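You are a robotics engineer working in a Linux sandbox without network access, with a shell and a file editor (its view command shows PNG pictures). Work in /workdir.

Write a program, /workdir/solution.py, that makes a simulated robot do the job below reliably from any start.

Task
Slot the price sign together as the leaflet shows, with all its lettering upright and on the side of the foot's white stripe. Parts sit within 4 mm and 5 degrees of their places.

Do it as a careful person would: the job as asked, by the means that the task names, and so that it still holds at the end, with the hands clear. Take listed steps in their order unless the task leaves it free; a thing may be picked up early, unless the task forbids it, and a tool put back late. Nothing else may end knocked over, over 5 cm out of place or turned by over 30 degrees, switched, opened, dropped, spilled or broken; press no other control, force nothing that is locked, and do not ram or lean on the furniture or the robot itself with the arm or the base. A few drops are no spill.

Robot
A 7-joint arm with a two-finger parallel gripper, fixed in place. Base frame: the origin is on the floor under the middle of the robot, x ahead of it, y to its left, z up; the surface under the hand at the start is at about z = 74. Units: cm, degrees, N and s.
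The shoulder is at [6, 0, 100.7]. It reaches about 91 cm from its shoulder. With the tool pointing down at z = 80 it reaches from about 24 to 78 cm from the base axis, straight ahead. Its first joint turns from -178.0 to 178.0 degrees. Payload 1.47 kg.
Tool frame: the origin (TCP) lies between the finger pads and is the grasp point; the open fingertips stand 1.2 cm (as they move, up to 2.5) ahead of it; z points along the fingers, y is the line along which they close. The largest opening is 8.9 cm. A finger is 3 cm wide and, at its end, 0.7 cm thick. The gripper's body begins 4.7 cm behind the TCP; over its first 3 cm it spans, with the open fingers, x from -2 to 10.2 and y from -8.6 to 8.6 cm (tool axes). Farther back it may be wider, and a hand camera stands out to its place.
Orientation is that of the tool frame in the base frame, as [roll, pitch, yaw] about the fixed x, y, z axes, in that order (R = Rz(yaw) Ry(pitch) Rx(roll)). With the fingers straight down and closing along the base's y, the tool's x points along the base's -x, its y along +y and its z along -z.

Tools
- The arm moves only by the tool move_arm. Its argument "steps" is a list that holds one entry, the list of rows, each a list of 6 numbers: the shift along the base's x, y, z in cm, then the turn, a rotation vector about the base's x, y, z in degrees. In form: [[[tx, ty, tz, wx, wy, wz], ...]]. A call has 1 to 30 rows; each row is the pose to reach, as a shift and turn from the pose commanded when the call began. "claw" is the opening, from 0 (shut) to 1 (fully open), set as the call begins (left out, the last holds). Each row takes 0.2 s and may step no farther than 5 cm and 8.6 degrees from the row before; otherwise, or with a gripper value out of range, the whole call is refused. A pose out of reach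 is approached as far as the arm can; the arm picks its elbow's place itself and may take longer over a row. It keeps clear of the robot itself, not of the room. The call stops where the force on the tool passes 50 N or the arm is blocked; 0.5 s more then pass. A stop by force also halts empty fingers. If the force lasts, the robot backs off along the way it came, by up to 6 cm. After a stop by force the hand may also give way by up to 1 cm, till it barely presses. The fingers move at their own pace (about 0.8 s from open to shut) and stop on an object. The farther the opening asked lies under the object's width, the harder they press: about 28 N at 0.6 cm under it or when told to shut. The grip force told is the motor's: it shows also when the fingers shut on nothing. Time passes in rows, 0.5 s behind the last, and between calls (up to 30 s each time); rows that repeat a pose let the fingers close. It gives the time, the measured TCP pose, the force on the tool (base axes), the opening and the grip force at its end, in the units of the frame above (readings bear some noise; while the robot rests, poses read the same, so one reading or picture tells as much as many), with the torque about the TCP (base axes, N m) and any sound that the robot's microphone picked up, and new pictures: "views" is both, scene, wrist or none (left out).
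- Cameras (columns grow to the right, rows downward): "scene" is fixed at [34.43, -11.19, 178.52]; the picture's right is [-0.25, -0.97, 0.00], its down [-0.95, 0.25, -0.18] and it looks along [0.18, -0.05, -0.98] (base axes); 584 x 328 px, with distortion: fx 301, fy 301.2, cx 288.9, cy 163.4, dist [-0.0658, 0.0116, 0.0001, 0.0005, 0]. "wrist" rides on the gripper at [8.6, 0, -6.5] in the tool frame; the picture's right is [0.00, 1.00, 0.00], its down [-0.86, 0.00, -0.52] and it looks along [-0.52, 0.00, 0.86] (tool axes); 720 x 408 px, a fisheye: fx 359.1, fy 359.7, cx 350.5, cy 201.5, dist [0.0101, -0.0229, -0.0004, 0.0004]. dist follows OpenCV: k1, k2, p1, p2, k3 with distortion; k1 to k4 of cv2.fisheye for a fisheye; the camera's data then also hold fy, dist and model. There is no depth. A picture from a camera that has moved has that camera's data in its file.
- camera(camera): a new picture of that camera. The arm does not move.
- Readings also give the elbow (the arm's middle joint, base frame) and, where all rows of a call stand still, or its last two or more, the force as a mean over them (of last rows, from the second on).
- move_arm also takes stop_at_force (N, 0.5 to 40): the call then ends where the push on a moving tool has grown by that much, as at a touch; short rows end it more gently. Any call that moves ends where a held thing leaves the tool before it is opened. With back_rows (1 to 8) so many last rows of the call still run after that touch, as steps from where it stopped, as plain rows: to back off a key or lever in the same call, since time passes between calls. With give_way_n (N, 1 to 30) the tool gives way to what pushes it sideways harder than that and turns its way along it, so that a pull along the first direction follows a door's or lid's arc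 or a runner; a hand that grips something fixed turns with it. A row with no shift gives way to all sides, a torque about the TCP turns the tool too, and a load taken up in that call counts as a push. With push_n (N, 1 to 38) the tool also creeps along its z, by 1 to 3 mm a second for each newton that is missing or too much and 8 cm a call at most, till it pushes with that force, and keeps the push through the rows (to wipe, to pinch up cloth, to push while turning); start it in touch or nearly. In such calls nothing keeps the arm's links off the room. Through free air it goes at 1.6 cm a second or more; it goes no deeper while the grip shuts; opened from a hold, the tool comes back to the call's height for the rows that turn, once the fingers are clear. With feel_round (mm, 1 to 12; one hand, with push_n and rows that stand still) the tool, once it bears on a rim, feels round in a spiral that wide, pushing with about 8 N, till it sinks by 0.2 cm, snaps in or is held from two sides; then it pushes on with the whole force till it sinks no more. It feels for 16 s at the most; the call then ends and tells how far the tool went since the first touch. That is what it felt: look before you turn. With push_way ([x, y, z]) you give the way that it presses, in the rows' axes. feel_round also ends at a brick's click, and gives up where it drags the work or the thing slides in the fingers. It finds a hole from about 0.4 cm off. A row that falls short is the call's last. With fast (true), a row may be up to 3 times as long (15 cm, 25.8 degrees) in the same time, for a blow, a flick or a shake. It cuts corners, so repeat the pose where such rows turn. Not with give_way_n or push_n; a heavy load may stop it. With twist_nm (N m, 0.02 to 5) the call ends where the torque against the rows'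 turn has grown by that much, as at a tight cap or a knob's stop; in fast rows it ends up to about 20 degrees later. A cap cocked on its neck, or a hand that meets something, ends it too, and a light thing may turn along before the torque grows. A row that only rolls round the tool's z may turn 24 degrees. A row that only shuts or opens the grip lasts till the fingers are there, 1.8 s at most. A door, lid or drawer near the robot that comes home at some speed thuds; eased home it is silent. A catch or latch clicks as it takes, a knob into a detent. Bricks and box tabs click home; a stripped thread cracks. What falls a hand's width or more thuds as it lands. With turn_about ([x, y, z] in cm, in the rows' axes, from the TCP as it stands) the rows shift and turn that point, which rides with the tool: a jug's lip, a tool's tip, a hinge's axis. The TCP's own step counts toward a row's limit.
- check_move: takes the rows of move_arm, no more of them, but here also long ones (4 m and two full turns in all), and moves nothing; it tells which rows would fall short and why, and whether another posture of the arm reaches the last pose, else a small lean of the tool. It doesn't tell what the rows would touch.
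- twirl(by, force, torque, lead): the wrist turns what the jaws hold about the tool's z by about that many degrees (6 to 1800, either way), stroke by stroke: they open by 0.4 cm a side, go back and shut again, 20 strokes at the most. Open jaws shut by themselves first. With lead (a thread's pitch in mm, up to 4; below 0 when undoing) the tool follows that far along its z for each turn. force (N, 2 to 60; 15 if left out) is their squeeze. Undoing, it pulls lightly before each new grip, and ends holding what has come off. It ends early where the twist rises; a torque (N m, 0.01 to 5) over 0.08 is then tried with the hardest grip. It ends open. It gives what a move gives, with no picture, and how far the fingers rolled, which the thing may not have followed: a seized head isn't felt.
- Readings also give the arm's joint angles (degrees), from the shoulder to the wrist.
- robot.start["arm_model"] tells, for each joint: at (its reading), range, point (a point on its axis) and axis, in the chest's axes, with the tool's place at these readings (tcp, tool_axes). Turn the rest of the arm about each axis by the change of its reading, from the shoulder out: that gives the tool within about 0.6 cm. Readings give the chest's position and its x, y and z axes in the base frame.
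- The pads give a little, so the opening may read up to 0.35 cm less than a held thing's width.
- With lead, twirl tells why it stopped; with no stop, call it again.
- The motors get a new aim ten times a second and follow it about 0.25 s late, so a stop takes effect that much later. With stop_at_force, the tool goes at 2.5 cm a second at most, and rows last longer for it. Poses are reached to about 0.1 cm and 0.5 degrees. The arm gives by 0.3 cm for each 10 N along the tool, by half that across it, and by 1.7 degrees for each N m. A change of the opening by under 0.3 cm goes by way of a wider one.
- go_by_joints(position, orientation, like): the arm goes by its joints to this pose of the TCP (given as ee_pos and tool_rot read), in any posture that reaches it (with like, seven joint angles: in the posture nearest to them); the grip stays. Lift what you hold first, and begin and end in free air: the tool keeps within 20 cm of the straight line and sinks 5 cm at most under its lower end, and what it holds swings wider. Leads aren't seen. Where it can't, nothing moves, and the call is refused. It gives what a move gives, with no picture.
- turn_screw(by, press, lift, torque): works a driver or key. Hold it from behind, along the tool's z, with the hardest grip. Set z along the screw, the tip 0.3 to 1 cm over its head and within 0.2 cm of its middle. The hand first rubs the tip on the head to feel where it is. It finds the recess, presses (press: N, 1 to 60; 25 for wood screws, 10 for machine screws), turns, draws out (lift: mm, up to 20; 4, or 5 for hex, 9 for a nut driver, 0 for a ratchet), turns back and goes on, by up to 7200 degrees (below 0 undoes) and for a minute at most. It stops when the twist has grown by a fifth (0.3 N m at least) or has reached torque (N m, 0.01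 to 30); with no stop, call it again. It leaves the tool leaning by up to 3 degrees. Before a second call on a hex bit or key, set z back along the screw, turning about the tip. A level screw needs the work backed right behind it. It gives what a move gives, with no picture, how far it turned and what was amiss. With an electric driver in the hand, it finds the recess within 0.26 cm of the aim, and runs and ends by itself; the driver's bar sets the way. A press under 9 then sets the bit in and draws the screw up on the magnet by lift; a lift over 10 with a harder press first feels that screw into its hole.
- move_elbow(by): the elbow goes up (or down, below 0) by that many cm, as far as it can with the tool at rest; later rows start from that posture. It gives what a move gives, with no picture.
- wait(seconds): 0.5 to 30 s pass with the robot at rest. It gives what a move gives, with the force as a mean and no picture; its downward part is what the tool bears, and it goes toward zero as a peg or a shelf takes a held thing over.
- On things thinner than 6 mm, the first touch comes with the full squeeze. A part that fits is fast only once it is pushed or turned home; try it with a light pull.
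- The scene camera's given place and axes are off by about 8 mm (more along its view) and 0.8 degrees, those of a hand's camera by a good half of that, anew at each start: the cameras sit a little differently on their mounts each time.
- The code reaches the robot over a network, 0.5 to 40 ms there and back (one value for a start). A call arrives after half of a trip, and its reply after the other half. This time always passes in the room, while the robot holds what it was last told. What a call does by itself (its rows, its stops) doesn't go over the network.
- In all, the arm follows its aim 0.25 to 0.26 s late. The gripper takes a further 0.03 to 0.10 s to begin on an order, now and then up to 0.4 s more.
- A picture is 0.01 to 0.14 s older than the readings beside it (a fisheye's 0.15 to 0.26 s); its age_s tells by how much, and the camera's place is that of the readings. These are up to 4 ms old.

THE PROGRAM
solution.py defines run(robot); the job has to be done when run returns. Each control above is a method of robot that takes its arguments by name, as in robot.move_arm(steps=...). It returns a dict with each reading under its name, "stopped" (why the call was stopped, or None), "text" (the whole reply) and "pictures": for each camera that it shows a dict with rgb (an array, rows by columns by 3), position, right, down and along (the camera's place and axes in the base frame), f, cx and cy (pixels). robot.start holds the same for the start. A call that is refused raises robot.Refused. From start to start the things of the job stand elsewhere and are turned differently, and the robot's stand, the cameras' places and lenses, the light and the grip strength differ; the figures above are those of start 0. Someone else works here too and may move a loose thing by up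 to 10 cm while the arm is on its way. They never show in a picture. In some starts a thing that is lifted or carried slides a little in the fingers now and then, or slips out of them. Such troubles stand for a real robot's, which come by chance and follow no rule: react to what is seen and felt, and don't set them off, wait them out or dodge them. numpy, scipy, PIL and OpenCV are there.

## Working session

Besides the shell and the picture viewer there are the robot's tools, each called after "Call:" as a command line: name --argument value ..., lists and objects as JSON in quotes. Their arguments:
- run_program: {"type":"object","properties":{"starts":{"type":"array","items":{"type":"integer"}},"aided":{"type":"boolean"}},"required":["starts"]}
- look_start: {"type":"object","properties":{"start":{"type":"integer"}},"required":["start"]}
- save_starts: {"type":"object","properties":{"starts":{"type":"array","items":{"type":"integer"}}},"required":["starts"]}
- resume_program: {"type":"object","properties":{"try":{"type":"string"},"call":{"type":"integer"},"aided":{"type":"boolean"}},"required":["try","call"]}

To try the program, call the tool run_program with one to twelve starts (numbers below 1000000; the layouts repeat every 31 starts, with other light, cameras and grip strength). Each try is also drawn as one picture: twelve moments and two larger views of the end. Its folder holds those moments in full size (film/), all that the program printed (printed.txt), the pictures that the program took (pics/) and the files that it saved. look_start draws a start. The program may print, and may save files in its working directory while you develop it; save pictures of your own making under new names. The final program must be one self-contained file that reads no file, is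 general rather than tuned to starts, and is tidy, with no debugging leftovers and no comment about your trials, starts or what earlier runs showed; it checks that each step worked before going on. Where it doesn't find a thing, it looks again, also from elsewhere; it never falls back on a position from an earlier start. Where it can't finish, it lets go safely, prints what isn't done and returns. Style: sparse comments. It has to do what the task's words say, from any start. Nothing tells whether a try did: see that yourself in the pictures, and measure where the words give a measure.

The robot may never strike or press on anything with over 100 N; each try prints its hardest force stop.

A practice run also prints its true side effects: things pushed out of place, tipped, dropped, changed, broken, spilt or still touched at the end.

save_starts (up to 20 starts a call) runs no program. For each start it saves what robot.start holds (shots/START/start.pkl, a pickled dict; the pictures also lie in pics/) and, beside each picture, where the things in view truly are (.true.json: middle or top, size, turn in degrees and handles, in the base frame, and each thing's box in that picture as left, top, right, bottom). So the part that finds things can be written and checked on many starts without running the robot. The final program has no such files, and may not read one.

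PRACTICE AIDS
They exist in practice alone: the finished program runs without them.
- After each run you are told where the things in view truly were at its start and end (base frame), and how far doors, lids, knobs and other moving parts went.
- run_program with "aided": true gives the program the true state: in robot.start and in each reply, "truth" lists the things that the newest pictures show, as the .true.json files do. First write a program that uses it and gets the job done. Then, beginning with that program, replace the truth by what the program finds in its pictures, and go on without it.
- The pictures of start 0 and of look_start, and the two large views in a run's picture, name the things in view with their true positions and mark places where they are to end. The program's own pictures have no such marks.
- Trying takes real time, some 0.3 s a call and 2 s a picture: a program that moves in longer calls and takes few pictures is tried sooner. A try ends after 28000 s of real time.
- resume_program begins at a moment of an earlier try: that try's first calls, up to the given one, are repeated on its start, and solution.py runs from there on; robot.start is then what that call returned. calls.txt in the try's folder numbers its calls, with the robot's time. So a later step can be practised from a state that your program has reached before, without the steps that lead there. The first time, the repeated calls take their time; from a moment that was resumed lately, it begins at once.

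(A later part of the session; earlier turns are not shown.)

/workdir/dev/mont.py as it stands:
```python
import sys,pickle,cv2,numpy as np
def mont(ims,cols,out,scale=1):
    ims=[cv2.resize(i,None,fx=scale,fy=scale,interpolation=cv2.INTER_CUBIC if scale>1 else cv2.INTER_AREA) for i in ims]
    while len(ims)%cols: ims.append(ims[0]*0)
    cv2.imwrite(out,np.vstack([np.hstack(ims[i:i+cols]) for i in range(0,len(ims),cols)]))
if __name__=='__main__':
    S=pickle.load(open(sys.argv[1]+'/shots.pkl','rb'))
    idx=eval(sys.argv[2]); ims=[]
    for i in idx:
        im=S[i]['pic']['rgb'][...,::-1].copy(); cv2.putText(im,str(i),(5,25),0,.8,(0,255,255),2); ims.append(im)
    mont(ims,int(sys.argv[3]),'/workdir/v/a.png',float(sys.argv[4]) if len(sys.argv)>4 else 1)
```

```bash
cd /workdir && cat src/c_search.py src/d_arm.py
```

```text
CELL = 0.4
AREA_X, AREA_Y = np.arange(22, 90, CELL), np.arange(-76, 40, CELL)
ON_TABLE = (3, 3, 0, 0, 0, 6)


def footprint_map(views, colour, heights, boxes=()):
    """For each table cell, how well an upright column there shows the colour in all views."""
    cells = grid(AREA_X, AREA_Y)
    total, weight = np.full(len(cells), 3e-6), np.full(len(cells), 1e-5)
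    for view in views:
        columns = [np.c_[cells, np.full(len(cells), z)] for z in heights]
        trust = view.sees(columns[-1], boxes) / ((columns[-1] - view.pose[:3, 3]) ** 2).sum(1)
        total += trust * np.min([view.colour_at(colour, column) for column in columns], 0)
        weight += trust
    return (total / weight).reshape(len(AREA_X), -1).astype(np.float32)


def blank_out(chart, boxes, margin, value):
    for pose, half in boxes:
        corners = apply(pose, grid(*[(-h - margin, h + margin) for h in half]))
        cells = np.round((corners[:, 1::-1] - [AREA_Y[0], AREA_X[0]]) / CELL).astype(np.int32)
        cv2.fillConvexPoly(chart, cv2.convexHull(cells), value)


def rectangles(chart, half, count):
    """The best places (x, y, yaw) for a rectangle on the chart, with nothing like it just around."""
    size = int((norm(half) + 2) / CELL)
    offsets = grid(*[np.arange(-size, size + 1) * CELL] * 2)
    best, yaws = np.full(chart.shape, -1.0), np.zeros(chart.shape)
    for yaw in np.arange(0, 180, 3 if max(half) > 10 else 5):
        outside = (abs(offsets @ turn("z", yaw)[:2, :2]) - half).max(1).reshape(2 * size + 1, -1)
        inner, ring = np.clip(0.5 - outside / CELL, 0, 1), (outside > 0.6) & (outside < 1.6)
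        score = cv2.filter2D(chart, -1, (inner / inner.sum() - ring / ring.sum()).astype(np.float32))
        yaws[score > best] = yaw
        best = np.maximum(best, score)
    for _ in range(count):
        i, j = np.unravel_index(best.argmax(), best.shape)
        if best[i, j] < 0.2:
            return
        yield AREA_X[i], AREA_Y[j], yaws[i, j]
        cv2.circle(best, (int(j), int(i)), int(max(2.5, max(half) / 2) / CELL), -1.0, -1)


def search(views, shape, attitude, floor, taken, count=4):
    """Fits of the shape resting in this attitude at height floor, away from the boxes already taken."""
    extent = abs(attitude[:3, :3]) @ shape.half
    top = floor + 2 * extent[2]
    chart = footprint_map(views, shape.colour, (max(floor + 0.2, top - 2.9), top - 0.2))
    blank_out(chart, [(pose, half) for pose, half in taken if pose[2, 3] + half[2] > floor + 1.2], 0.3, 0.1)
    for x, y, yaw in rectangles(chart, extent[:2], count):
        for along in (0, TENON, -TENON) if shape is UPRIGHT else (0,):
            pose = shift(x, y, floor + extent[2]) @ turn("z", yaw) @ attitude @ shift(z=along)
            fit = Fit([(shape, ALONE)], pose, views, ON_TABLE, 1.2, taken)
            yield fit
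            if fit.match > 0.65:
                break


def face_marks(view, shape, pose, boxes):
    """How strongly the face on the part's -y stands out as lettered; None if this view doesn't tell."""
    width = min(6.0, shape.half[0] - 1.1)
    across, heights = np.arange(-width, width, 0.1), np.arange(-0.9, 1.2, 0.1)
    points = apply(pose, grid(across, [-shape.half[1] - 0.01], heights))
    middle = points.mean(0)
    along, up = view.project(middle + pose[:3, [0, 2]].T) - view.project(middle)
    if (view.sees(points, list(boxes) + [(pose, shape.half)]).mean() < 0.98
            or abs(along[0] * up[1] - along[1] * up[0]) < 4.5 * max(norm(along), norm(up))):
        return None
    tone = view.sample(view.tones(), view.project(points))[:, 2].reshape(len(across), -1)
    return float(np.percentile(abs(tone - np.median(tone, 0)), 96))


def hand_points(opening):
    """Points on the hand in the tool frame, each standing for a ball: (points, radii)."""
    side, tip = opening / 2, finger_reach(opening)
    groups = [
        (grid((-1.15, 0, 1.15), (-side - 0.35, side + 0.35), np.linspace(0, tip - 0.35, 3)), 0.35),
        (grid((-0.7, 0.7), (-side - 1.0, side + 1.0), (-1.2, -2.4)), 0.9),
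        (grid((-1, 1), (-side - 2.6, side + 2.6), (-4.2, -6.0)), 1.4),
        (grid((-1.7, 0, 1.7), (-3.2, 0, 3.2), (-8.6, -11, -13.5)), 2.1),
        (grid((5, 7, 9), (-1, 1), (-7.6, -9.8)), 2.0),
        (grid([0], [0], np.arange(-17, -28, -2.5)), 5.0),
    ]
    return np.vstack([p for p, _ in groups]), np.concatenate([np.full(len(p), r) for p, r in groups])


def gap_to(points, radii, boxes):
    gap = 99.0
    for pose, half in boxes:
        beyond = abs(apply(inv(pose), points)) - half
        gap = min(gap, (norm(np.maximum(beyond, 0), axis=1) + np.minimum(beyond.max(1), 0) - radii).min())
    return gap


class Arm:
    def __init__(self, robot, camera):
        self.robot, self.camera = robot, camera
        model = robot.start["arm_model"]
        self.zero, self.range = np.array(model["at"]), np.array(model["range"])
        self.pivots, self.axes = np.array(model["point"]), np.array(model["axis"])
        self.axes /= norm(self.axes, axis=1)[:, None]
        self.chest, self.home = shift(*robot.start["chest position"]), shift(*model["tcp"])
        self.chest[:3, :3], self.home[:3, :3] = np.array(robot.start["chest axes"]).T, np.array(model["tool_axes"]).T
        self.shoulder = apply(self.chest, self.pivots[1])
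        self.span = norm(self.pivots[3] - self.pivots[1]) + norm(self.pivots[5] - self.pivots[3])
        self.wrist = apply(inv(self.home), self.pivots[5])
        self.load = np.zeros((0, 3))
        self.ceiling = TABLE + 21.5
        self.read(robot.start)
        self.aim = self.tool

    def read(self, reply):
        self.tool = shift(*reply["ee_pos"])
        self.tool[:3, :3] = Rotation.from_euler("xyz", reply["tool_rot"], degrees=True).as_matrix()
        self.joints, self.opening = np.array(reply["joint angles"]), reply["gripper_width"]
        self.force = np.array(reply.get("mean force", reply["force"]))
        self.stopped = reply["stopped"]
        if self.stopped:
            self.aim = self.tool
        return reply

    def forward(self, joints):
        rotation, origin, pivots, axes = self.chest[:3, :3], self.chest[:3, 3], [], []
        turns = Rotation.from_rotvec(self.axes * (joints - self.zero)[:, None], degrees=True).as_matrix()
        for step, pivot, axis in zip(turns, self.pivots, self.axes):
            pivots.append(rotation @ pivot + origin)
            axes.append(rotation @ axis)
            origin, rotation = origin + rotation @ (pivot - step @ pivot), rotation @ step
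        pose = shift(*origin)
        pose[:3, :3] = rotation
        return pose @ self.home, np.array(pivots), np.array(axes)

    def solve(self, tool, joints):
        for _ in range(40):
            pose, pivots, axes = self.forward(joints)
            error = np.r_[tool[:3, 3] - pose[:3, 3], np.radians(turn_between(pose, tool)) * 30]
            if norm(error) < 0.03:
                return joints
            jacobian = np.vstack([np.cross(axes, pose[:3, 3] - pivots).T, axes.T * 30])
            step = np.degrees(jacobian.T @ np.linalg.solve(jacobian @ jacobian.T + np.eye(6), error))
            joints = np.clip(joints + step * min(1, 25 / abs(step).max()), self.range[:, 0] + 8, self.range[:, 1] - 8)
        return None

    def slack(self, tool):
        """How much farther (cm) the arm could stretch at this pose."""
        local = apply(inv(tool), self.shoulder)
        return self.span - np.hypot(norm(local[:2]) - norm(self.wrist[:2]), local[2] - self.wrist[2])

    def strain(self, joints):
        middle, half = self.range.mean(1), np.ptp(self.range, axis=1) / 2
        return (2 * (((joints - middle) / half) ** 6).sum() + (joints[2] / 130) ** 2 + (joints[4] / 250) ** 2
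                + 0.4 * np.exp(-(joints[5] / 18) ** 2) + max(0, joints[3] - 155) / 6 + max(0, 24 - joints[3]))

    def link_points(self, joints):
        pivots = self.forward(joints)[1]
        return np.linspace(pivots[3], pivots[5], 7), np.full(7, 6.5)

    def posture(self, tool, boxes=()):
        """The easiest joint angles for this pose and their cost; (None, inf) if there are none."""
        best = None, np.inf
        if self.slack(tool) < 0.2:
            return best
        bearing = heading_of(tool[:3, 3] - self.shoulder)
        for swivel, roll in itertools.product((-45, 0, 45), (-110, 0, 110)):
            joints = self.solve(tool, np.array([bearing - swivel, 15, swivel, 100, 0, 65, roll]))
            if joints is not None:
                points, radii = self.link_points(joints)
                gap = min(gap_to(points, radii, boxes), (points[:, 2] - radii).min() - self.camera.table)
                cost = self.strain(joints) + abs(joints - self.joints).max() / 900 + max(0, 3 - gap)
                best = min(best, (joints, cost), key=lambda option: option[1])
        return best

    def outline(self, tool):
        points, radii = hand_points(self.opening)
        return apply(tool, np.vstack([points, self.load])), np.r_[radii, np.zeros(len(self.load))]

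    def headroom(self, tool):
        points, radii = self.outline(tool)
        return (points[:, 2] - radii).min() - self.ceiling

    def depth_at_back(self, points, radii):
        """How far these balls reach into the back of the table, where the leaflet and the glasses stand."""
        limit = np.interp(points[:, 1], AREA_Y, self.camera.back) + 0.3 * (points[:, 2] - self.camera.table)
        return (points[:, 0] + radii - limit).max()

    def within_reach(self, tool, slack):
        inward = np.r_[(self.shoulder - tool[:3, 3])[:2], 0]
        for _ in range(120):
            if self.slack(tool) >= slack:
                break
            tool = shift(*inward / norm(inward) * 0.25) @ tool
        return tool

    def ladder(self, tool):
        """Poses from this one up to the travelling height, drawn in only as far as the reach needs."""
        rise, slack = max(0.0, 0.5 - self.headroom(tool)), min(self.slack(tool), 3.0)
        heights = np.linspace(0, rise, int(rise / 4) + 2)[1:]
        return [self.within_reach(shift(z=h) @ tool, min(3.0, slack + 0.15 * h)) for h in heights]

    def send(self, rows, opening=None, look=False, **options):
        if opening is not None:
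            options["claw"] = float(np.clip(opening / 8.88, 0, 1))
        if look:
            options["views"] = "wrist"
        reply = self.read(self.robot.move_arm(steps=[[[float(v) for v in row] for row in rows]], **options))
        return View(self.camera, reply["pictures"]["wrist"], self.tool, self.opening) if look else None

    def move(self, *path, guard=None, rest=0, opening=None, look=False, pace=4.5):
        """Go straight through these poses. With a guard (N) a touch ends the move, else it is trouble."""
        poses, last = [], self.aim
        for pose in path:
            step, angle = pose[:3, 3] - last[:3, 3], turn_between(last, pose)
            count = max(1, int(np.ceil(max(norm(step) / pace, norm(angle) / 8))))
            poses += [placed(spin(angle * k / count) @ last, last[:3, 3] + step * k / count) for k in range(1, count + 1)]
            last = pose
        poses += [last] * (2 if look else rest)
        view, options = None, {"stop_at_force": guard} if guard else {}
        for first in range(0, len(poses), 30):
            rows = [np.r_[p[:3, 3] - self.aim[:3, 3], turn_between(self.aim, p)] for p in poses[first:first + 30]]
            self.aim = poses[first:first + 30][-1]
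            view = self.send(rows, opening, look and first + 30 >= len(poses), **options)
            if self.stopped:
                if guard and "force" in self.stopped:
                    break
                raise Trouble("the arm was stopped: " + self.stopped)
        return view

    def slide(self, offset, **options):
        return self.move(shift(*offset) @ self.aim, **options)

    def settle(self, target, point=(0, 0, 0), tolerance=0.06):
        """Trim the aim till this point of the tool frame is where the target pose puts it."""
        point = np.array(point, float)
        for _ in range(4):
            error, angle = apply(target, point) - apply(self.tool, point), turn_between(self.tool, target)
            if norm(angle) > 0.55:
                self.move(placed(spin(angle) @ self.aim, self.aim[:3, 3] + target[:3, 3] - self.tool[:3, 3]), rest=1)
            elif norm(error[:2]) > tolerance or abs(error[2]) > 0.12:
                self.slide(error, rest=1)
            else:
                return

    def grip(self, opening, look=False):
        return self.send([np.zeros(6)] * 2, opening, look)

    def rise(self, opening=None):
        if self.headroom(self.aim) < 0:
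            self.move(*self.ladder(self.aim), opening=opening)

    def swing(self, goal, splits=4):
        """Change the posture at travelling height, by way of raised postures where the way would sag."""
        tools = [self.forward(joints)[0] for joints in np.linspace(self.joints, goal, 13)]
        line = np.linspace(tools[0][:3, 3], tools[-1][:3, 3], 13)
        heights = [tool[2, 3] for tool in tools]
        clear = (min(map(self.headroom, tools[1:])) > -1.3 and min(heights) > min(heights[0], heights[-1]) - 3
                 and norm([tool[:3, 3] for tool in tools] - line, axis=1).max() < 14
                 and max(self.depth_at_back(*self.outline(tool)) for tool in tools[1:-1]) < 2)
        if clear or not splits:
            angles = Rotation.from_matrix(tools[-1][:3, :3]).as_euler("xyz", degrees=True)
            try:
                self.aim, before = tools[-1], self.aim
                self.read(self.robot.go_by_joints(position=tools[-1][:3, 3].tolist(), orientation=angles.tolist(),
                                                  like=goal.tolist()))
                if self.stopped:
                    raise Trouble("the arm was stopped: " + self.stopped)
                return
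            except self.robot.Refused:
                self.aim = before
                if not splits:
                    raise Trouble("the arm found no way")
        via = tools[6]
        via = shift(z=max(0.0, line[6, 2] - via[2, 3], 1.5 - self.headroom(via))) @ via
        via = self.within_reach(shift(x=-max(0.0, self.depth_at_back(*self.outline(via)))) @ via, 4)
        middle = self.solve(via, (self.joints + goal) / 2)
        if middle is None:
            raise Trouble("the arm found no way")
        self.swing(middle, splits - 1)
        self.swing(goal, splits - 1)

    def travel(self, tool, joints=None, opening=None, look=False):
        """Up, over and down to this pose."""
        joints = self.posture(tool)[0] if joints is None else joints
        self.rise(opening)
        ladder = self.ladder(tool)
        for pose in [tool] + ladder:
            joints = joints if joints is None else self.solve(pose, joints)
        if joints is None:
            raise Trouble("a pose is out of reach")
        self.swing(joints)
        return self.move(*ladder[-2::-1], tool, opening=opening, look=look)
```

```bash
cd /workdir && cat src/e_scene.py src/f_plan.py
```

```text
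LETTERED = ("name", "price", "header")


class Part:
    """A loose part has a pose; one that sits in the sign also has a place, its pose on the foot."""

    def __init__(self, name, shape, kind):
        self.name, self.shape, self.kind = name, shape, kind
        self.pose = self.place = None
        self.facing_known = False

    @property
    def boxes(self):
        return [] if self.pose is None else [(self.pose, half) for half in self.shape.boxes[:2]]


class Scene:
    def __init__(self, camera):
        self.camera = camera
        self.foot, self.header = Part("foot", FOOT, "foot"), Part("header", HEADER, "header")
        self.uprights = [Part("upright", UPRIGHT, "upright") for _ in MORTISES]
        self.slats = [Part(f"{colour} {kind} slat", Shape(colour, half, 0.2), kind)
                      for colour in ROWS for kind, half in SLAT_HALVES.items()]
        self.rests = {kind: Part(f"{kind} slat rest", shape, "rest") for kind, shape in RESTS.items()}
        self.parts = [self.foot, *self.slats, *self.rests.values(), self.header, *self.uprights]
        self.free = None

    @property
    def seated(self):
        return [part for part in self.parts if part.place is not None]

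    def boxes(self, *without):
        return [box for part in self.parts if part not in without for box in part.boxes]

    def put(self, part, pose):
        part.pose = pose
        if part is self.foot:
            for other in self.seated:
                other.pose = None if pose is None else pose @ other.place

    def fit(self, part, views, reach, pose=None, screens=()):
        """Fit a loose part, or the foot with all that sits on it, near the given or the known pose."""
        riders = self.seated if part is self.foot else []
        pieces = [(part.shape, ALONE)] + [(rider.shape, rider.place) for rider in riders]
        boxes = self.boxes(part, *riders) + list(screens)
        return Fit(pieces, part.pose if pose is None else pose, views, ON_TABLE, reach, boxes)

    def confirm(self, part, views, screens=()):
        for reach in (0.4, 1.2):
            fit = self.fit(part, views, reach, screens=screens)
            if fit.good:
                self.put(part, fit.pose)
                return True
        return False

    def glimpses(self, part, pose, views, reach):
        """The edges of a part in each view that shows it, however badly the views agree."""
        freedom = (2, 2, 2 if reach > 0.5 else 0.05, 0, 0, 3)
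        fits = [Fit([(part.shape, ALONE)], pose, [view], freedom, reach, self.boxes(part)) for view in views]
        return [fit.found[0] for fit in fits if fit.good]

    def calibrate(self, views, reaches):
        for reach in reaches:
            sightings = [(part, self.glimpses(part, part.pose, views, reach)) for part in self.parts
                         if part.pose is not None and part.kind != "rest"]
            calibrate(self.camera, [(part, edges) for part, edges in sightings if edges])

    def get_bearings(self, views):
        """Learn the camera's colour cast from the table and its mount from the foot."""
        points = grid(np.arange(36.0, 78), np.arange(-55.0, 12), [TABLE])
        tones = np.vstack([view.sample(view.tones(), view.project(points[view.sees(points)])) for view in views])
        self.camera.cast = np.median(tones[tones[:, 0] < np.percentile(tones[:, 0], 60)], 0)

        def support(pose):
            return sum(edges["weight"].sum() for edges in self.glimpses(self.foot, pose, views, 1.5))

        self.foot.pose = max((fit.pose for fit in self.candidates(self.foot, views)), key=support, default=None)
        self.calibrate(views, (1.5, 1.0, 0.6))
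        self.foot.pose = None

    def chart_table(self, views):
        """Mark the table that is free of other things, and where these begin at its back."""
        chart = footprint_map(views, "table", [self.camera.table], [(pose, half + 0.5) for pose, half in self.boxes()])
        taken = cv2.medianBlur(np.uint8(chart < 0.25), 3)
        blank_out(chart, self.boxes(), 2.5, 1.0)
        self.free = cv2.erode(np.uint8(chart > 0.5) & 1 - taken, np.ones((5, 5), np.uint8)) > 0
        solid = cv2.morphologyEx(taken, cv2.MORPH_OPEN, np.ones((5, 5), np.uint8)) & (AREA_X > 72)[:, None]
        front = np.where(solid, AREA_X[:, None], 86.5).min(0).clip(73, 86.5)
        self.camera.back = cv2.erode(front[None], np.ones((1, 11), np.uint8))[0] - 0.5

    def update(self, views, parts, screens=()):
        """Confirm these parts where they were believed to be, and search for those that aren't there."""
        lost = [part for part in parts if part.pose is None or not self.confirm(part, views, screens)]
        for part in lost:
            self.put(part, None)
        for part in lost + lost:
            if part.pose is None:
                self.find(part, views)
        return [part for part in lost if part.pose is None]

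    def candidates(self, part, views):
        table, others = self.camera.table, self.boxes(part)
        if part.kind == "rest":
            for slat, slot in itertools.product(self.slats, (-1, 0, 1)):
                if part is self.rests[slat.kind] and slat.pose is not None and slat.place is None:
                    pose = slat.pose @ shift(y=slot * SLOT_PITCH)
                    yield self.fit(part, views, 0.3, placed(pose, [*pose[:2, 3], table + part.shape.half[2]]))
        elif part.kind == "foot" and self.seated:
            for found, way in itertools.product(search(views, FOOT, ALONE, table, others), (ALONE, ABOUT)):
                yield self.fit(part, views, 1.2, found.pose @ way)
        else:
            attitude = turn("x", 90) if part.kind == "upright" else ALONE
            yield from search(views, part.shape, attitude, table + (SLOT_FLOOR if part.kind in BAYS else 0), others)
            for slat, slot in itertools.product(self.slats, (-2, -1, 1, 2)):
                if slat.kind == part.kind and slat.pose is not None and slat.place is None:
                    yield self.fit(part, views, 0.3, slat.pose @ shift(y=slot * SLOT_PITCH))

    def find(self, part, views):
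        fit = max(self.candidates(part, views), key=lambda fit: fit.merit, default=None)
        if fit is None or not fit.good:
            return
        pose = fit.pose
        if part is self.foot and not self.seated:
            pose = min((pose, pose @ ABOUT), key=lambda way: self.hole_tone(way, views))
        self.put(part, pose)
        part.facing_known = part.kind not in LETTERED

    def hole_tone(self, foot, views):
        """Brightness where the middle mortise would be, against the wood beside it."""
        points = apply(foot, grid([MORTISES[0]], (0, -2, 2), [FOOT.half[2]]))
        tones = [view.sample(view.tones(), view.project(points))[:, 2] for view in views if view.sees(points).all()]
        return np.mean([tone[0] - tone[1:].mean() for tone in tones] or [0])

    def marks(self, part, views):
        """How strongly the part's front and its back are lettered; None for a face that isn't seen."""
        strengths = [[face_marks(view, part.shape, part.pose @ way, self.boxes(part)) for view in views]
                     for way in (ALONE, ABOUT)]
        return [max((s for s in face if s is not None), default=None) for face in strengths]

    def read_facings(self, views):
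        for part in self.parts:
            if part.pose is not None and not part.facing_known:
                front, back = [mark or 0 for mark in self.marks(part, views)]
                if max(front, back) > 0.33 and abs(front - back) > 0.15:
                    part.pose, part.facing_known = part.pose @ (ALONE if front > back else ABOUT), True


Grip = namedtuple("Grip", "pose width cost seats")
Goal = namedtuple("Goal", "pose depth seat")
Plan = namedtuple("Plan", "cost grip rock opening joints")


def hand_at(heading, lean, x, z):
    return turn("z", heading) @ shift(x, 0, z) @ turn("y", lean) @ DOWN


def grips(part):
    """Poses of the tool in the part's frame; with some of them the part can't go into the sign."""
    length, thickness, _ = 2 * part.shape.half
    if part.kind == "upright":
        for end, heading, lean in itertools.product((ALONE, turn("x", 180)), (0, 90, 180, 270), (45, 55, 35)):
            width, depth = (length, thickness) if heading % 180 else (thickness, length)
            height = 2.45 * np.cos(np.radians(lean)) + 1.5 * np.sin(np.radians(lean)) + 0.2
            yield Grip(end @ hand_at(heading, lean - 90, depth / 2 - height, 4), width, 0.6 * (lean != 45), True)
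    elif part.kind == "header":
        for heading, lean, x in itertools.product((0, 180), (0, 15, 30), (0, -4, 4)):
            yield Grip(hand_at(heading, lean, x, 1.8), thickness, lean / 20 + abs(x), x == 0)
    else:
        for heading, lean in itertools.product((0, 180), (0, 12)):
            yield Grip(hand_at(heading, lean, 0, 3.1), thickness, lean / 8, True)
        for heading, lean in itertools.product((90, 270), (0, 20, 35)) if part.kind == "price" else ():
            yield Grip(hand_at(heading, lean, 0, 1.9), length, lean / 40, False)


def rockings(part, grip):
    """A standing part can be tipped a little toward the robot by the closing fingers."""
    yield ALONE, 0
    if part.kind != "upright" and grip.width < part.shape.half[0]:
        for angle in (-9, -5, 5, 9):
            yield shift(z=-1.8) @ turn("x", angle) @ shift(z=1.8), abs(angle) / 5


def seat_goals(part, foot, place):
    top = FOOT.half[2] + 2 * UPRIGHT.half[2] + TENON
    depth = top - place[2, 3] + part.shape.half[2] if part.kind in BAYS else TENON
    ways = (ALONE, ABOUT, turn("x", 180), turn("y", 180)) if part.kind == "upright" else (ALONE,)
    return [Goal(foot @ place @ way, depth, True) for way in ways]


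def stop_short(part, goal, tool):
    """How far above its seat a slat has to be let go, because the hand doesn't fit between the uprights."""
    if not goal.seat or part.kind not in BAYS:
        return 0.0
    tenon_tops = goal.pose[2, 3] - part.shape.half[2] + goal.depth
    return max(0.0, tenon_tops - 6.0 + 5 * norm(tool[:2, 2]) - tool[2, 3])


class Planner:
    def __init__(self, arm, scene):
        self.arm, self.scene = arm, scene

    def awkwardness(self, tool, lift, opening, boxes):
        """Cost of having the hand at this pose and this much above it; inf if it can't be there."""
        slack = min(self.arm.slack(tool), self.arm.slack(shift(z=lift) @ tool))
        if tool[2, 2] > -0.5 or slack < 0.3:
            return np.inf
        points, radii = hand_points(opening)
        points = apply(tool, points)
        lowest = (points[:, 2] - radii).min() - self.scene.camera.table
        if lowest < 0.1 or self.arm.depth_at_back(points, radii) > 0:
            return np.inf
        gap = gap_to(points, radii, boxes)
        return np.inf if gap < 0.1 else 2 * max(0, 1.2 - gap) + max(0, 1.8 - slack) + max(0, slack - 38) / 3

    def goal_cost(self, part, goal, hand, width):
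        tool = goal.pose @ hand
        short = stop_short(part, goal, tool)
        boxes = [] if goal.seat and part.kind in BAYS else self.scene.boxes(part)
        return self.awkwardness(shift(z=short) @ tool, goal.depth + 0.6 - short, width + 1.4, boxes)

    def choose_goal(self, part, goals, hand, width):
        """The easiest of these goals with this hold: (cost, goal, joints above it)."""
        best = np.inf, None, None
        rough = sorted(((self.goal_cost(part, goal, hand, width), goal) for goal in goals), key=lambda g: g[0])
        for cost, goal in rough[:6]:
            if cost < best[0]:
                joints, strain = self.arm.posture(shift(z=goal.depth + 0.6) @ goal.pose @ hand, self.scene.boxes(part))
                best = min(best, (cost + strain, goal, joints), key=lambda option: option[0])
        return best

    def rough_plans(self, part, pose, goals, extra_boxes=()):
        boxes, plans = self.scene.boxes(part) + list(extra_boxes), []
        for grip in grips(part):
            picks = [(self.awkwardness(pose @ rock @ grip.pose, 1.5, grip.width + gape, boxes) + cost + 1.2 * (gape < 2),
                      rock, min(8.8, grip.width + gape))
                     for rock, cost in rockings(part, grip) for gape in ((2.4, 1.3) if not cost else (2.6,))]
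            cost, rock, opening = min(picks, key=lambda pick: pick[0])
            if cost < np.inf:
                cost += min([self.goal_cost(part, goal, grip.pose, grip.width)
                             for goal in goals if grip.seats or not goal.seat], default=np.inf)
            if cost < np.inf:
                plans.append(Plan(cost + grip.cost, grip, rock, opening, None))
        return sorted(plans, key=lambda plan: plan.cost)

    def plan(self, part, goals):
        """The easiest way to take the part so that it can be brought to one of these goals, or None."""
        best, boxes = None, self.scene.boxes(part)
        for plan in self.rough_plans(part, part.pose, goals)[:8]:
            if best and plan.cost > best.cost:
                break
            tool = part.pose @ plan.rock @ plan.grip.pose
            joints, strain = self.arm.posture(tool, boxes)
            points, radii = hand_points(plan.opening)
            on_the_way = min(gap_to(apply(pose, points), radii, boxes) for pose in self.arm.ladder(tool))
            cost = plan.cost + strain + self.choose_goal(part, goals, plan.grip.pose, plan.grip.width)[0]
            if on_the_way > 0 and cost < (best.cost if best else np.inf):
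                best = plan._replace(cost=cost, joints=joints)
        return best

    def spots(self, part, keep_clear=()):
        """Free places where the part can be set down, the handiest first."""
        scene, half, found = self.scene, part.shape.half, []
        if part.kind in BAYS:
            slats = [box for slat in scene.slats if slat is not part for box in slat.boxes]
            for rest, slot, way in itertools.product(scene.rests.values(), (-1, 0, 1), (ALONE, ABOUT)):
                if rest.pose is not None and rest.shape.half[0] > half[0] - 1:
                    pose = rest.pose @ shift(0, slot * SLOT_PITCH, SLOT_FLOOR + half[2] - rest.shape.half[2]) @ way
                    if gap_to(pose[None, :3, 3], 0, slats) > 3 and self.arm.slack(pose @ hand_at(0, 0, 0, 3.1)) > 3:
                        found.append((0, Goal(pose, 1.0, False)))
            return [goal for _, goal in found]
        boxes = scene.boxes(part) + list(keep_clear)
        attitudes = [turn("z", 90) @ turn("x", 90) @ turn("z", roll) for roll in (0, 90, 180, 270)]
        for x, y, yaw in grid(np.arange(38.0, 66, 4), np.arange(-44.0, 20, 4), np.arange(0, 360, 30)):
            line = apply(shift(x, y, scene.camera.table + 1) @ turn("z", yaw), grid(np.linspace(-1, 1, 9) * half.max(), [0], [0]))
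            gap = gap_to(line, 1.5, boxes)
            if gap > 3 and self.on_free_table(line):
                for attitude in attitudes if part.kind == "upright" else [ALONE]:
                    height = scene.camera.table + abs(attitude[2, :3]) @ half
                    found.append((max(0, 8 - gap) + norm([x, y] - part.pose[:2, 3]) / 15,
                                  Goal(shift(x, y, height) @ turn("z", yaw) @ attitude, 0.0, False)))
        return [goal for _, goal in sorted(found, key=lambda spot: spot[0])[:40]]

    def on_free_table(self, points):
        """Whether the first look round showed bare table, or only the sign's own parts, at these points."""
        cells = np.round((points[:, :2] - [AREA_X[0], AREA_Y[0]]) / CELL).astype(int)
        inside = ((cells >= 0) & (cells < self.scene.free.shape)).all()
        return inside and self.scene.free[cells[:, 0], cells[:, 1]].all()

    def viewpoint(self, point, azimuths, slant, distance):
        """The easiest pose from which the camera looks at the point, heading along one of these azimuths."""
        best, options = (np.inf, None, None), []
        for azimuth, roll in itertools.product(azimuths, range(0, 360, 45)):
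            eye = shift(*point) @ turn("z", azimuth) @ turn("y", 180 - slant) @ turn("z", roll)
            for extra in range(0, 21, 2):
                tool = eye @ shift(z=-distance - extra) @ inv(EYE)
                if self.arm.headroom(tool) > 0:
                    break
            if self.arm.slack(tool) > 2 and tool[2, 2] < -0.3 and self.arm.depth_at_back(*self.arm.outline(tool)) < 0:
                options.append((extra / 10 + 0.4 * abs(np.sin(np.radians(roll))) + apart(tool, self.arm.tool)[1] / 150, tool))
        for cost, tool in sorted(options, key=lambda option: option[0])[:10]:
            if cost < best[0]:
                joints, strain = self.arm.posture(tool, self.scene.boxes())
                best = min(best, (cost + strain, tool, joints), key=lambda option: option[0])
        return best[1:]
```

```bash
cd /workdir && cat src/g_job.py; cat dev/rec.py dev/lib.py dev/show.py
```

```text
WIDE = 8.9
TOURS = (
    (((60, 14, 118), 0, 31), ((58, -34, 118), 0, 31), ((55, -36, 106), -90, 0), ((50, 10, 106), 70, 0)),
    (((44, 20, 112), 30, 35), ((64, -10, 112), 0, 31), ((42, -40, 112), -40, 35), ((40, -8, 114), -70, 20)),
    (((56, 0, 124), -90, 31), ((52, -46, 114), -20, 25), ((52, 28, 114), 40, 25)),
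)
TRIES = 5


class Job:
    def __init__(self, robot):
        self.camera = Camera()
        self.arm, self.scene = Arm(robot, self.camera), Scene(self.camera)
        self.planner = Planner(self.arm, self.scene)
        self.held = self.hold = self.bias = self.width = None
        slats = [([slat], shift(BAYS[slat.kind], 0, FOOT.half[2] + (2 * (i // 2) + 1) * slat.shape.half[2]))
                 for i, slat in enumerate(self.scene.slats)]
        self.steps = [(self.scene.uprights, shift(x, 0, FOOT.half[2] + UPRIGHT.half[2])) for x in MORTISES]
        self.steps += slats + [([self.scene.header], shift(z=FOOT.half[2] + 2 * UPRIGHT.half[2] + HEADER.half[2]))]

    # Looking

    @property
    def screens(self):
        return [(self.arm.tool @ self.hold, half) for half in self.held.shape.boxes[:2]] if self.held else []

    def look_from(self, position, heading, lean):
        tool = turn("z", heading + 180) @ turn("y", lean) @ DOWN
        tool = placed(tool, position - tool[:3, :3] @ EYE[:3, 3])
        tool = self.arm.within_reach(shift(z=max(0.0, 0.5 - self.arm.headroom(tool))) @ tool, 3)
        return self.arm.travel(tool, opening=None if self.held else WIDE, look=True)

    def look_at(self, point, azimuths, slant, distance):
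        tool, joints = self.planner.viewpoint(point, azimuths, slant, distance)
        return [] if tool is None else [self.arm.travel(tool, joints, None if self.held else WIDE, look=True)]

    def survey(self):
        """Look round till every part is found."""
        scene = self.scene
        for tour in TOURS:
            views = [self.look_from(*stop) for stop in tour]
            first = scene.free is None
            if first:
                scene.get_bearings(views)
            lost = scene.update(views, [p for p in scene.parts if p.place is None and p is not self.held])
            if first and scene.foot.pose is not None:
                scene.calibrate(views, (0.6, 0.3))
                lost = scene.update(views, lost)
                scene.chart_table(views)
            scene.read_facings(views)
            note('survey', [(p.name[:8], None if p.pose is None else (p.pose[:3, 3], round(heading_of(p.pose[:2, 0])))) for p in scene.parts], self.camera.mount[:3, 3], self.camera.table)
            if all(part.kind == "rest" for part in lost):
                return
        if scene.foot.pose is None:
            raise Trouble("the foot is not to be found")

    def read_facing(self, part):
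        for aside, way in itertools.product((0, 35), (0, 180)):
            if part.facing_known:
                return
            front = heading_of(part.pose[:2, 1] * np.sign(part.pose[:2, 1] @ part.pose[:2, 3]))
            views = self.look_at(part.pose[:3, 3], [front + way + aside, front + way - aside - 15], 38, 26)
            if views and not self.scene.confirm(part, views):
                raise Trouble(f"the {part.name} is no longer where it was")
            self.scene.read_facings(views)
        if not part.facing_known:
            raise Trouble(f"the lettering of the {part.name} can't be made out")

    def see_held(self, view, hold):
        """Fit the held part, which can only slide and swivel between the pads."""
        best = None
        for reach, angle in ((0.15, 0), (0.7, 0), (1.0, -8), (1.0, 8), (1.5, -20), (1.5, 20)):
            pose = view.tool @ turn("y", angle) @ hold
            fit = Fit([(self.held.shape, ALONE)], pose, [view], (1, 0.1, 1, 0.3, 6, 0.3), reach, axes=view.tool)
            best = fit if best is None or fit.match > best.match + 0.05 else best
            if best.match > 0.8:
                break
        note('held', self.held.name, best.change, best.doubt, f'{best.seen:.0f} {best.match:.2f} {best.tint:.2f}')
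        return inv(view.tool) @ best.pose if best.good else None

    def check_hold(self, view):
        if abs(self.arm.opening - self.width) > 0.35:
            raise Trouble(f"the {self.held.name} is out of the fingers")
        seen = self.see_held(view, inv(self.bias) @ self.hold)
        if seen is not None:
            distance, angle = apart(self.bias @ seen, self.hold)
            if distance > 0.12 or angle > 0.7:
                note('SLID', distance, angle)
                self.hold = self.bias @ seen
        self.arm.load = apply(self.hold, self.held.shape.corners)

    # Taking and putting

    def take(self, part, goals):
        """Pick the part up with a hold that suits one of the goals; False if there is no such hold."""
        arm = self.arm
        for _ in range(3):
            plan = self.planner.plan(part, goals)
            if plan is None:
                return False
            note('plan', part.name, round(plan.cost, 2), plan.grip.pose[:3, 2], plan.grip.pose[:3, 3], turn_between(ALONE, plan.rock), plan.opening, plan.joints)
            planned, tool = part.pose, part.pose @ plan.rock @ plan.grip.pose
            back, up = {"header": (7, 19), "upright": (0, 8)}.get(part.kind, (0, 6.5))
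            lookout = shift(*tool[:2, 0] * back, up) @ tool
            lookout = arm.within_reach(lookout, min(2.0, arm.slack(tool)))
            view = arm.travel(lookout, plan.joints, plan.opening, look=True)
            if not self.scene.confirm(part, [view]):
                raise Trouble(f"the {part.name} is no longer where it was")
            distance, angle = apart(planned, part.pose)
            note('hover', part.pose[:3, 3] - planned[:3, 3], angle)
            if distance < 0.5 and angle < 3:
                break
        pose = part.pose @ plan.rock
        tool = pose @ plan.grip.pose
        above = arm.within_reach(tool @ shift(z=-4) if part.kind != "upright" else shift(z=4) @ tool, 0.3)
        arm.move(above)
        arm.settle(above, tolerance=0.15)
        arm.move(shift(z=0.15) @ tool, guard=4)
        if arm.stopped:
            arm.move(above)
            raise Trouble(f"the fingers met something on the way to the {part.name}")
        arm.settle(tool)
        view = arm.grip(0, look=True)
        if abs(arm.opening - plan.grip.width) > 0.15 + 0.03 * plan.grip.width:
            arm.grip(plan.opening)
            arm.move(above)
            raise Trouble(f"the fingers did not get the {part.name} squarely")
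        self.held, self.width, part.pose = part, arm.opening, None
        self.hold = self.squared(inv(arm.tool) @ pose)
        self.source = pose
        seen = self.see_held(view, self.hold)
        self.bias = ALONE
        if seen is not None:
            distance, angle = apart(seen, self.hold)
            note('bias', seen[:3, 3] - self.hold[:3, 3], turn_between(self.hold, seen))
            if distance < 0.4 and angle < 2:
                self.bias = self.hold @ inv(seen)
            else:
                self.hold = self.squared(seen)
        arm.load = apply(self.hold, part.shape.corners)
        arm.slide(pose[:3, :3] @ [0, 0, 1.5] if part.kind in BAYS else (0, 0, 1.5), pace=1)
        return True

    @staticmethod
    def squared(hold):
        """The hold as the closed pads force it: centred between them and flat against them."""
        axis = hold[:3, abs(hold[1, :3]).argmax()]
        hold = spin(np.degrees(np.cross(axis, [0, np.sign(axis[1]), 0]))) @ hold
        return shift(y=-hold[1, 3]) @ hold

    def tip_over(self, goal):
        """The held part's lowest middle point in the tool frame, and its offset from where the goal has it."""
        down = -goal.pose[2, :3] * np.max(self.held.shape.boxes, 0)
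        tip = apply(self.hold, down)
        return tip, apply(self.arm.tool, tip) - apply(goal.pose, down)

    def put(self, goals):
        """Carry the held part to the easiest of the goals, lower it in and let go. goals is a function."""
        arm, part = self.arm, self.held
        offsets = [(0, 0), (0, 0), (0.3, 0), (-0.3, 0), (0, 0.3), (0, -0.3), (0.65, 0), (-0.65, 0), (1, 0), (-1, 0)]
        above = None
        for offset in offsets:
            _, goal, joints = self.planner.choose_goal(part, goals(), inv(self.hold), self.width)
            if goal is None:
                raise Trouble(f"the {part.name} can't be brought to its place")
            lookout = arm.within_reach(shift(z=goal.depth + 3) @ goal.pose @ inv(self.hold), 0.5)
            if above is not None and apart(above, lookout)[0] < 5 and apart(above, lookout)[1] < 15:
                view = arm.move(lookout, look=True)
            else:
                view = arm.travel(lookout, joints, look=True)
            self.check_hold(view)
            if goal.seat:
                before = self.scene.foot.pose
                fit = self.scene.fit(self.scene.foot, [view], 0.4, screens=self.screens)
                note('sign', fit.change, fit.doubt, f'{fit.seen:.0f} {fit.match:.2f} {fit.tint:.2f}')
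                if not fit.good:
                    self.find_sign()
                    above = None
                    continue
                if apart(before, fit.pose)[0] > 0.3 or above is not None:
                    self.scene.put(self.scene.foot, fit.pose)
                    goal = goal._replace(pose=fit.pose @ inv(before) @ goal.pose)
            goal = goal._replace(pose=shift(*goal.pose[:3, :2] @ offset) @ goal.pose)
            above = shift(z=goal.depth + 0.5) @ goal.pose @ inv(self.hold)
            if self.lower(goal, above):
                arm.grip(min(8.8, self.width + (1.2 if part.kind in BAYS else 2)))
                self.held, arm.load = None, np.zeros((0, 3))
                part.pose = goal.pose
                arm.move(shift(z=max(0.0, 3.5 - goal.depth)) @ above)
                return goal
            arm.move(above)
        raise Trouble(f"the {part.name} would not go in")

    def lower(self, goal, above):
        """Feel the held part down into its socket; False if it stands on the rim or misses it."""
        arm = self.arm
        short = stop_short(self.held, goal, goal.pose @ inv(self.hold))
        arm.move(above)
        arm.settle(above, self.tip_over(goal)[0], 0.05)
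        arm.slide((0, 0, -min(1.2, goal.depth + 0.5)), guard=3, pace=0.25)
        for _ in range(8):
            height = self.tip_over(goal)[1][2]
            note('lower', self.tip_over(goal)[1], arm.force, bool(arm.stopped))
            if arm.stopped and height > short + 0.25:
                if height > goal.depth - 0.15:
                    return False
                arm.slide((0, 0, -0.3), rest=3)
                aside = np.clip(arm.force[:2] * 0.05, -0.2, 0.2)
                note('  push', arm.force)
                arm.slide((*aside, 0.15), rest=1)
            elif arm.stopped or (short and height < short + 0.25):
                return True
            elif height < -0.4:
                return False
            height = self.tip_over(goal)[1][2]
            if height > short + 1.2:
                arm.slide((0, 0, short + 0.7 - height), guard=4)
            else:
                arm.slide((0, 0, (short or -0.6) - height), guard=5 if goal.seat else 2.5, pace=0.3)
        return False

    def find_sign(self):
        foot = self.scene.foot
        views = self.look_at(foot.pose[:3, 3], range(0, 360, 45), 15, 40)
        if self.scene.update(views, [foot], self.screens):
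            self.survey()

    def set_aside(self, part, spots):
        if not self.take(part, spots):
            raise Trouble(f"the {part.name} is out of reach")
        self.put(lambda: spots)

    # The foot

    def sign_cost(self, foot):
        """How awkward the steps that are left would be with the foot at this pose."""
        worst = 0
        for parts, place in self.steps[len(self.scene.seated):][::-1]:
            part = parts[0]
            worst = max(worst, min(grip.cost + self.planner.goal_cost(part, goal, grip.pose, grip.width)
                                   for goal in seat_goals(part, foot, place) for grip in grips(part) if grip.seats))
            if worst == np.inf:
                break
        return worst

    def hook(self, foot, side):
        """The tool with a finger corner at the mouth of each of the two close mortises."""
        return foot @ shift(BAYS["price"], 0, FOOT.half[2]) @ hand_at(side, 45, 0, 0) @ shift(1.5, 0, -finger_reach(6.7))

    def foot_moves(self, boxes):
        """Poses to which the foot can be drawn with nothing in its way, the nearest first."""
        foot = self.scene.foot.pose
        toward = heading_of(self.arm.shoulder - foot[:3, 3])
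        rim = FOOT.edges[FOOT.edges[:, 0, 2] == FOOT.half[2], 0][::2] * [1, 1, 0]
        least = min(1.2, gap_to(apply(foot, rim), 0, boxes) - 0.3)
        moves = grid(np.arange(2.0, 24, 1.5), (0, -25, 25, -50, 50, -85, 85, 180), (0, -12, 12, -25, 25))
        for distance, way, yaw in sorted(moves, key=lambda move: move[0] + abs(move[2]) / 5):
            step = (turn("z", toward + way) @ shift(distance))[:3, 3]
            path = [shift(*step * k) @ foot @ turn("z", yaw * k) for k in (0.25, 0.5, 0.75, 1)]
            if (self.arm.slack(path[-1] @ shift(7.75, 0, 24) @ DOWN) > -3 and self.planner.on_free_table(apply(path[-1], rim * 0.8))
                    and all(gap_to(apply(pose, rim), least, boxes) > 0 for pose in path)):
                yield path[-1]

    def better_foot_pose(self, boxes):
        for pose in self.foot_moves(boxes):
            short = pose[:3, 3] - self.scene.foot.pose[:3, 3]
            if self.sign_cost(shift(*-1.5 * short / norm(short)) @ pose) < 0.2 and self.sign_cost(pose) < 0.2:
                return pose
        return None

    def draw_foot_near(self):
        scene, arm, planner = self.scene, self.arm, self.planner
        for _ in range(4):
            cost = self.sign_cost(scene.foot.pose)
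            note('sign cost', cost)
            if cost < 0.6 or scene.seated:
                return
            boxes = scene.boxes(scene.foot)
            target = self.better_foot_pose(boxes)
            if target is None:
                target = self.better_foot_pose(scene.boxes(scene.foot, scene.header))
                if target is None:
                    return
                self.set_aside(scene.header, planner.spots(scene.header, [(target, FOOT.half + 2)]))
                continue
            note('drag to', target[:3, 3], heading_of(target[:2, 0]))
            side = min((90, -90), key=lambda side: sum(
                planner.awkwardness(self.hook(pose, side), 2, 6.7, boxes) + arm.posture(self.hook(pose, side))[1]
                for pose in (scene.foot.pose, target)))
            view = arm.travel(arm.within_reach(shift(z=12) @ self.hook(scene.foot.pose, side), 1), opening=6.7, look=True)
            before = scene.foot.pose
            if not scene.confirm(scene.foot, [view]) or apart(before, scene.foot.pose)[0] > 1:
                raise Trouble("the foot is no longer where it was")
            above = shift(z=0.8) @ self.hook(scene.foot.pose, side)
            arm.move(above)
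            arm.settle(above)
            arm.slide((0, 0, -2.2), guard=3, pace=0.4)
            if arm.stopped and arm.tool[2, 3] < above[2, 3] - 1.3:
                arm.grip(5.7)
                grasp = arm.aim
                arm.move(target @ inv(scene.foot.pose) @ arm.aim, guard=20, pace=0.6)
                scene.put(scene.foot, arm.tool @ inv(grasp) @ scene.foot.pose)
                arm.grip(6.7)
            arm.slide((0, 0, 3))
            self.find_sign()

    # The steps

    def fetch(self, parts, place):
        """End with one of these parts in the hand, held so that it can go to its place."""
        scene, planner = self.scene, self.planner
        for _ in range(3):
            loose = [part for part in parts if part.place is None and part.pose is not None]
            if not loose:
                raise Trouble(f"the {parts[0].name} is not to be found")
            goals = seat_goals(loose[0], scene.foot.pose, place)
            costs = [getattr(planner.plan(part, goals), "cost", np.inf) for part in loose] if loose[1:] else [0]
            if loose[1:]:
                costs = [cost + gap_to(part.pose[None, :3, 3], 0, scene.foot.boxes) / 10 for cost, part in zip(costs, loose)]
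            part = loose[int(np.argmin(costs))]
            self.read_facing(part)
            if self.take(part, goals):
                return part
            self.set_aside(part, [spot for spot in planner.spots(part) if planner.rough_plans(part, spot.pose, goals)][:8])
        raise Trouble(f"the {parts[0].name} can't be taken")

    def inspect(self, parts):
        """Look at the sign from its front or back and check that these parts sit in their places."""
        scene, foot = self.scene, self.scene.foot
        front = heading_of(foot.pose[:2, 1])
        views = self.look_at(apply(foot.pose, np.array([0, 0, 7.0])), front + grid((0, 180), (0, -30, 30)).sum(1), 40, 32)
        if not scene.confirm(foot, views):
            raise Trouble("the sign is not as it should be")
        for part in parts:
            fits = [Fit([(part.shape, ALONE)], part.pose, views, (0.5, 0.05, 2, 1, 2, 1), reach, scene.boxes(part), foot.pose)
                    for reach in (0.3, 1.0)]
            fit = max(fits, key=lambda fit: fit.match)
            note('inspect', part.name, fit.change, f'{fit.seen:.0f} {fit.match:.2f} {fit.tint:.2f}', foot.pose[:3, 3], round(heading_of(foot.pose[:2, 0]), 1))

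    def install(self, parts, place):
        scene = self.scene
        self.draw_foot_near()
        part = self.held or self.fetch(parts, place)
        goal = self.put(lambda: seat_goals(part, scene.foot.pose, place))
        part.place = place
        scene.put(scene.foot, scene.foot.pose)
        self.arm.ceiling = max(self.arm.ceiling, part.pose[2, 3] + part.shape.boxes[-1][2] + 2.5)
        self.inspect([part])

    def recover(self):
        arm = self.arm
        if self.held:
            arm.send([np.zeros(6)] * 2)
            if abs(arm.opening - self.width) > 0.35:
                self.held, arm.load = None, np.zeros((0, 3))
        self.survey()

    def run(self):
        self.survey()
        troubles = 0
        while len(self.scene.seated) < len(self.steps):
            try:
                self.install(*self.steps[len(self.scene.seated)])
            except Trouble as trouble:
                print("Trouble:", trouble, self.arm.robot.log[-1][2]['clock'] if 'clock' in self.arm.robot.log[-1][2] else '')
                troubles += 1
                if troubles > 3:
                    return
                self.recover()
        self.inspect(self.scene.seated)
        print("done")


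def run(robot):
    Job(robot).run()


class _Rec:
    def __init__(s, robot):
        import time
        s.r = robot; s.start = robot.start; s.Refused = robot.Refused; s.log = [('start', {}, robot.start)]; s.t0 = time.time()
    def __getattr__(s, name):
        def call(**kw):
            try:
                r = getattr(s.r, name)(**kw)
            except s.Refused as e:
                s.log.append((name, kw, str(e))); note('   #', name, 'REFUSED', e); raise
            s.log.append((name, kw, r))
            if 'ee_pos' in r:
                snd = [l for l in r['text'].split('\n') if l.startswith(('sound', 'heard', 'micro'))]
                note('   #%d %.1f' % (len(s.log) - 1, r['clock']), name[:4], r['ee_pos'], r['tool_rot'], [int(v) for v in r['joint angles']], 'F', r.get('mean force', r['force']), 'w', r['gripper_width'], 'PIC' if r.get('pictures') else '', (r['stopped'] or '')[:120], snd or '')
            return r
        return call
    def save(s):
        import pickle, time
        for _, _, r in s.log:
            if isinstance(r, dict):
                for p in (r.get('pictures') or {}).values():
                    if isinstance(p['rgb'], np.ndarray): p['rgb'] = cv2.imencode('.png', p['rgb'])[1].tobytes()
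        pickle.dump(s.log, open('log.pkl', 'wb'))
        open('trace.txt', 'w').write('\n'.join(_notes) + '\n')
        print('calls', len(s.log), 'real', round(time.time() - s.t0), 'cpu', round(time.process_time()))


_notes = []
_run = run
_print = print


def note(*a):
    _notes.append(' '.join(str(x) for x in a))


def print(*a):
    note('>>', *a); _print(*a)


def run(robot):
    np.set_printoptions(precision=2, suppress=True, linewidth=200)
    rec = _Rec(robot)
    try:
        _run(rec)
    finally:
        rec.save()
import glob,pickle,sys,os
exec(''.join(open(f).read() for f in sorted(glob.glob('/workdir/src/[a-y]*.py'))))
np.set_printoptions(precision=2,suppress=True,linewidth=170)
def oldviews(d,cam):
    out=[]
    for s in pickle.load(open(d+'/shots.pkl','rb')):
        T=shift(*s['p']); T[:3,:3]=s['R']; out.append(View(cam,s['pic'],T,s['w']))
    return out
def yawof(T): return np.degrees(np.arctan2(T[1,0],T[0,0]))
def draw(v,fits,scale=1):
    im=cv2.resize(np.clip(v.rgb,0,255).astype('u1')[...,::-1],None,fx=scale,fy=scale,interpolation=cv2.INTER_CUBIC).copy()
    for fit in fits:
        for f in fit.found:
            if f['view'] is not v: continue
            m,_,P=misses(f,fit.pose)
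            for u,mm,w in zip(v.project(P),m,f['weight']):
                cv2.circle(im,tuple(int(k) for k in np.round((u+.5)*scale-.5)),0 if scale<2 else 1,(0,255,0) if abs(mm)<1 and w>0 else (255,0,255),-1)
    return im
from mont import mont
def loadlog(d):
    log=pickle.load(open(d+'/log.pkl','rb'))
    for _,_,r in log:
        if isinstance(r,dict):
            for p in (r.get('pictures') or {}).values():
                if isinstance(p['rgb'],bytes): p['rgb']=cv2.imdecode(np.frombuffer(p['rgb'],'u1'),1)
    return log
def toolof(r):
    T=shift(*r['ee_pos']); T[:3,:3]=Rotation.from_euler('xyz',r['tool_rot'],degrees=True).as_matrix(); return T
def logviews(d,cam,start=False):
    out=[]
    for n,(name,kw,r) in enumerate(loadlog(d)):
        if isinstance(r,dict) and 'wrist' in (r.get('pictures') or {}) and 'ee_pos' in r and (start or n):
            v=View(cam,r['pictures']['wrist'],toolof(r),r['gripper_width']); v.n=n; out.append(v)
    return out
def note(*a): print(*a)
from lib import *
d=sys.argv[1]; L=loadlog('../runs/'+d); ims=[]
for n in map(int,sys.argv[2].split(',')):
    im=L[n][2]['pictures']['wrist']['rgb'][...,::-1].copy(); cv2.putText(im,str(n),(5,25),0,.8,(0,255,255),2); ims.append(im)
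mont(ims,2,'../v/a.png',float(sys.argv[3]) if len(sys.argv)>3 else 1)
```

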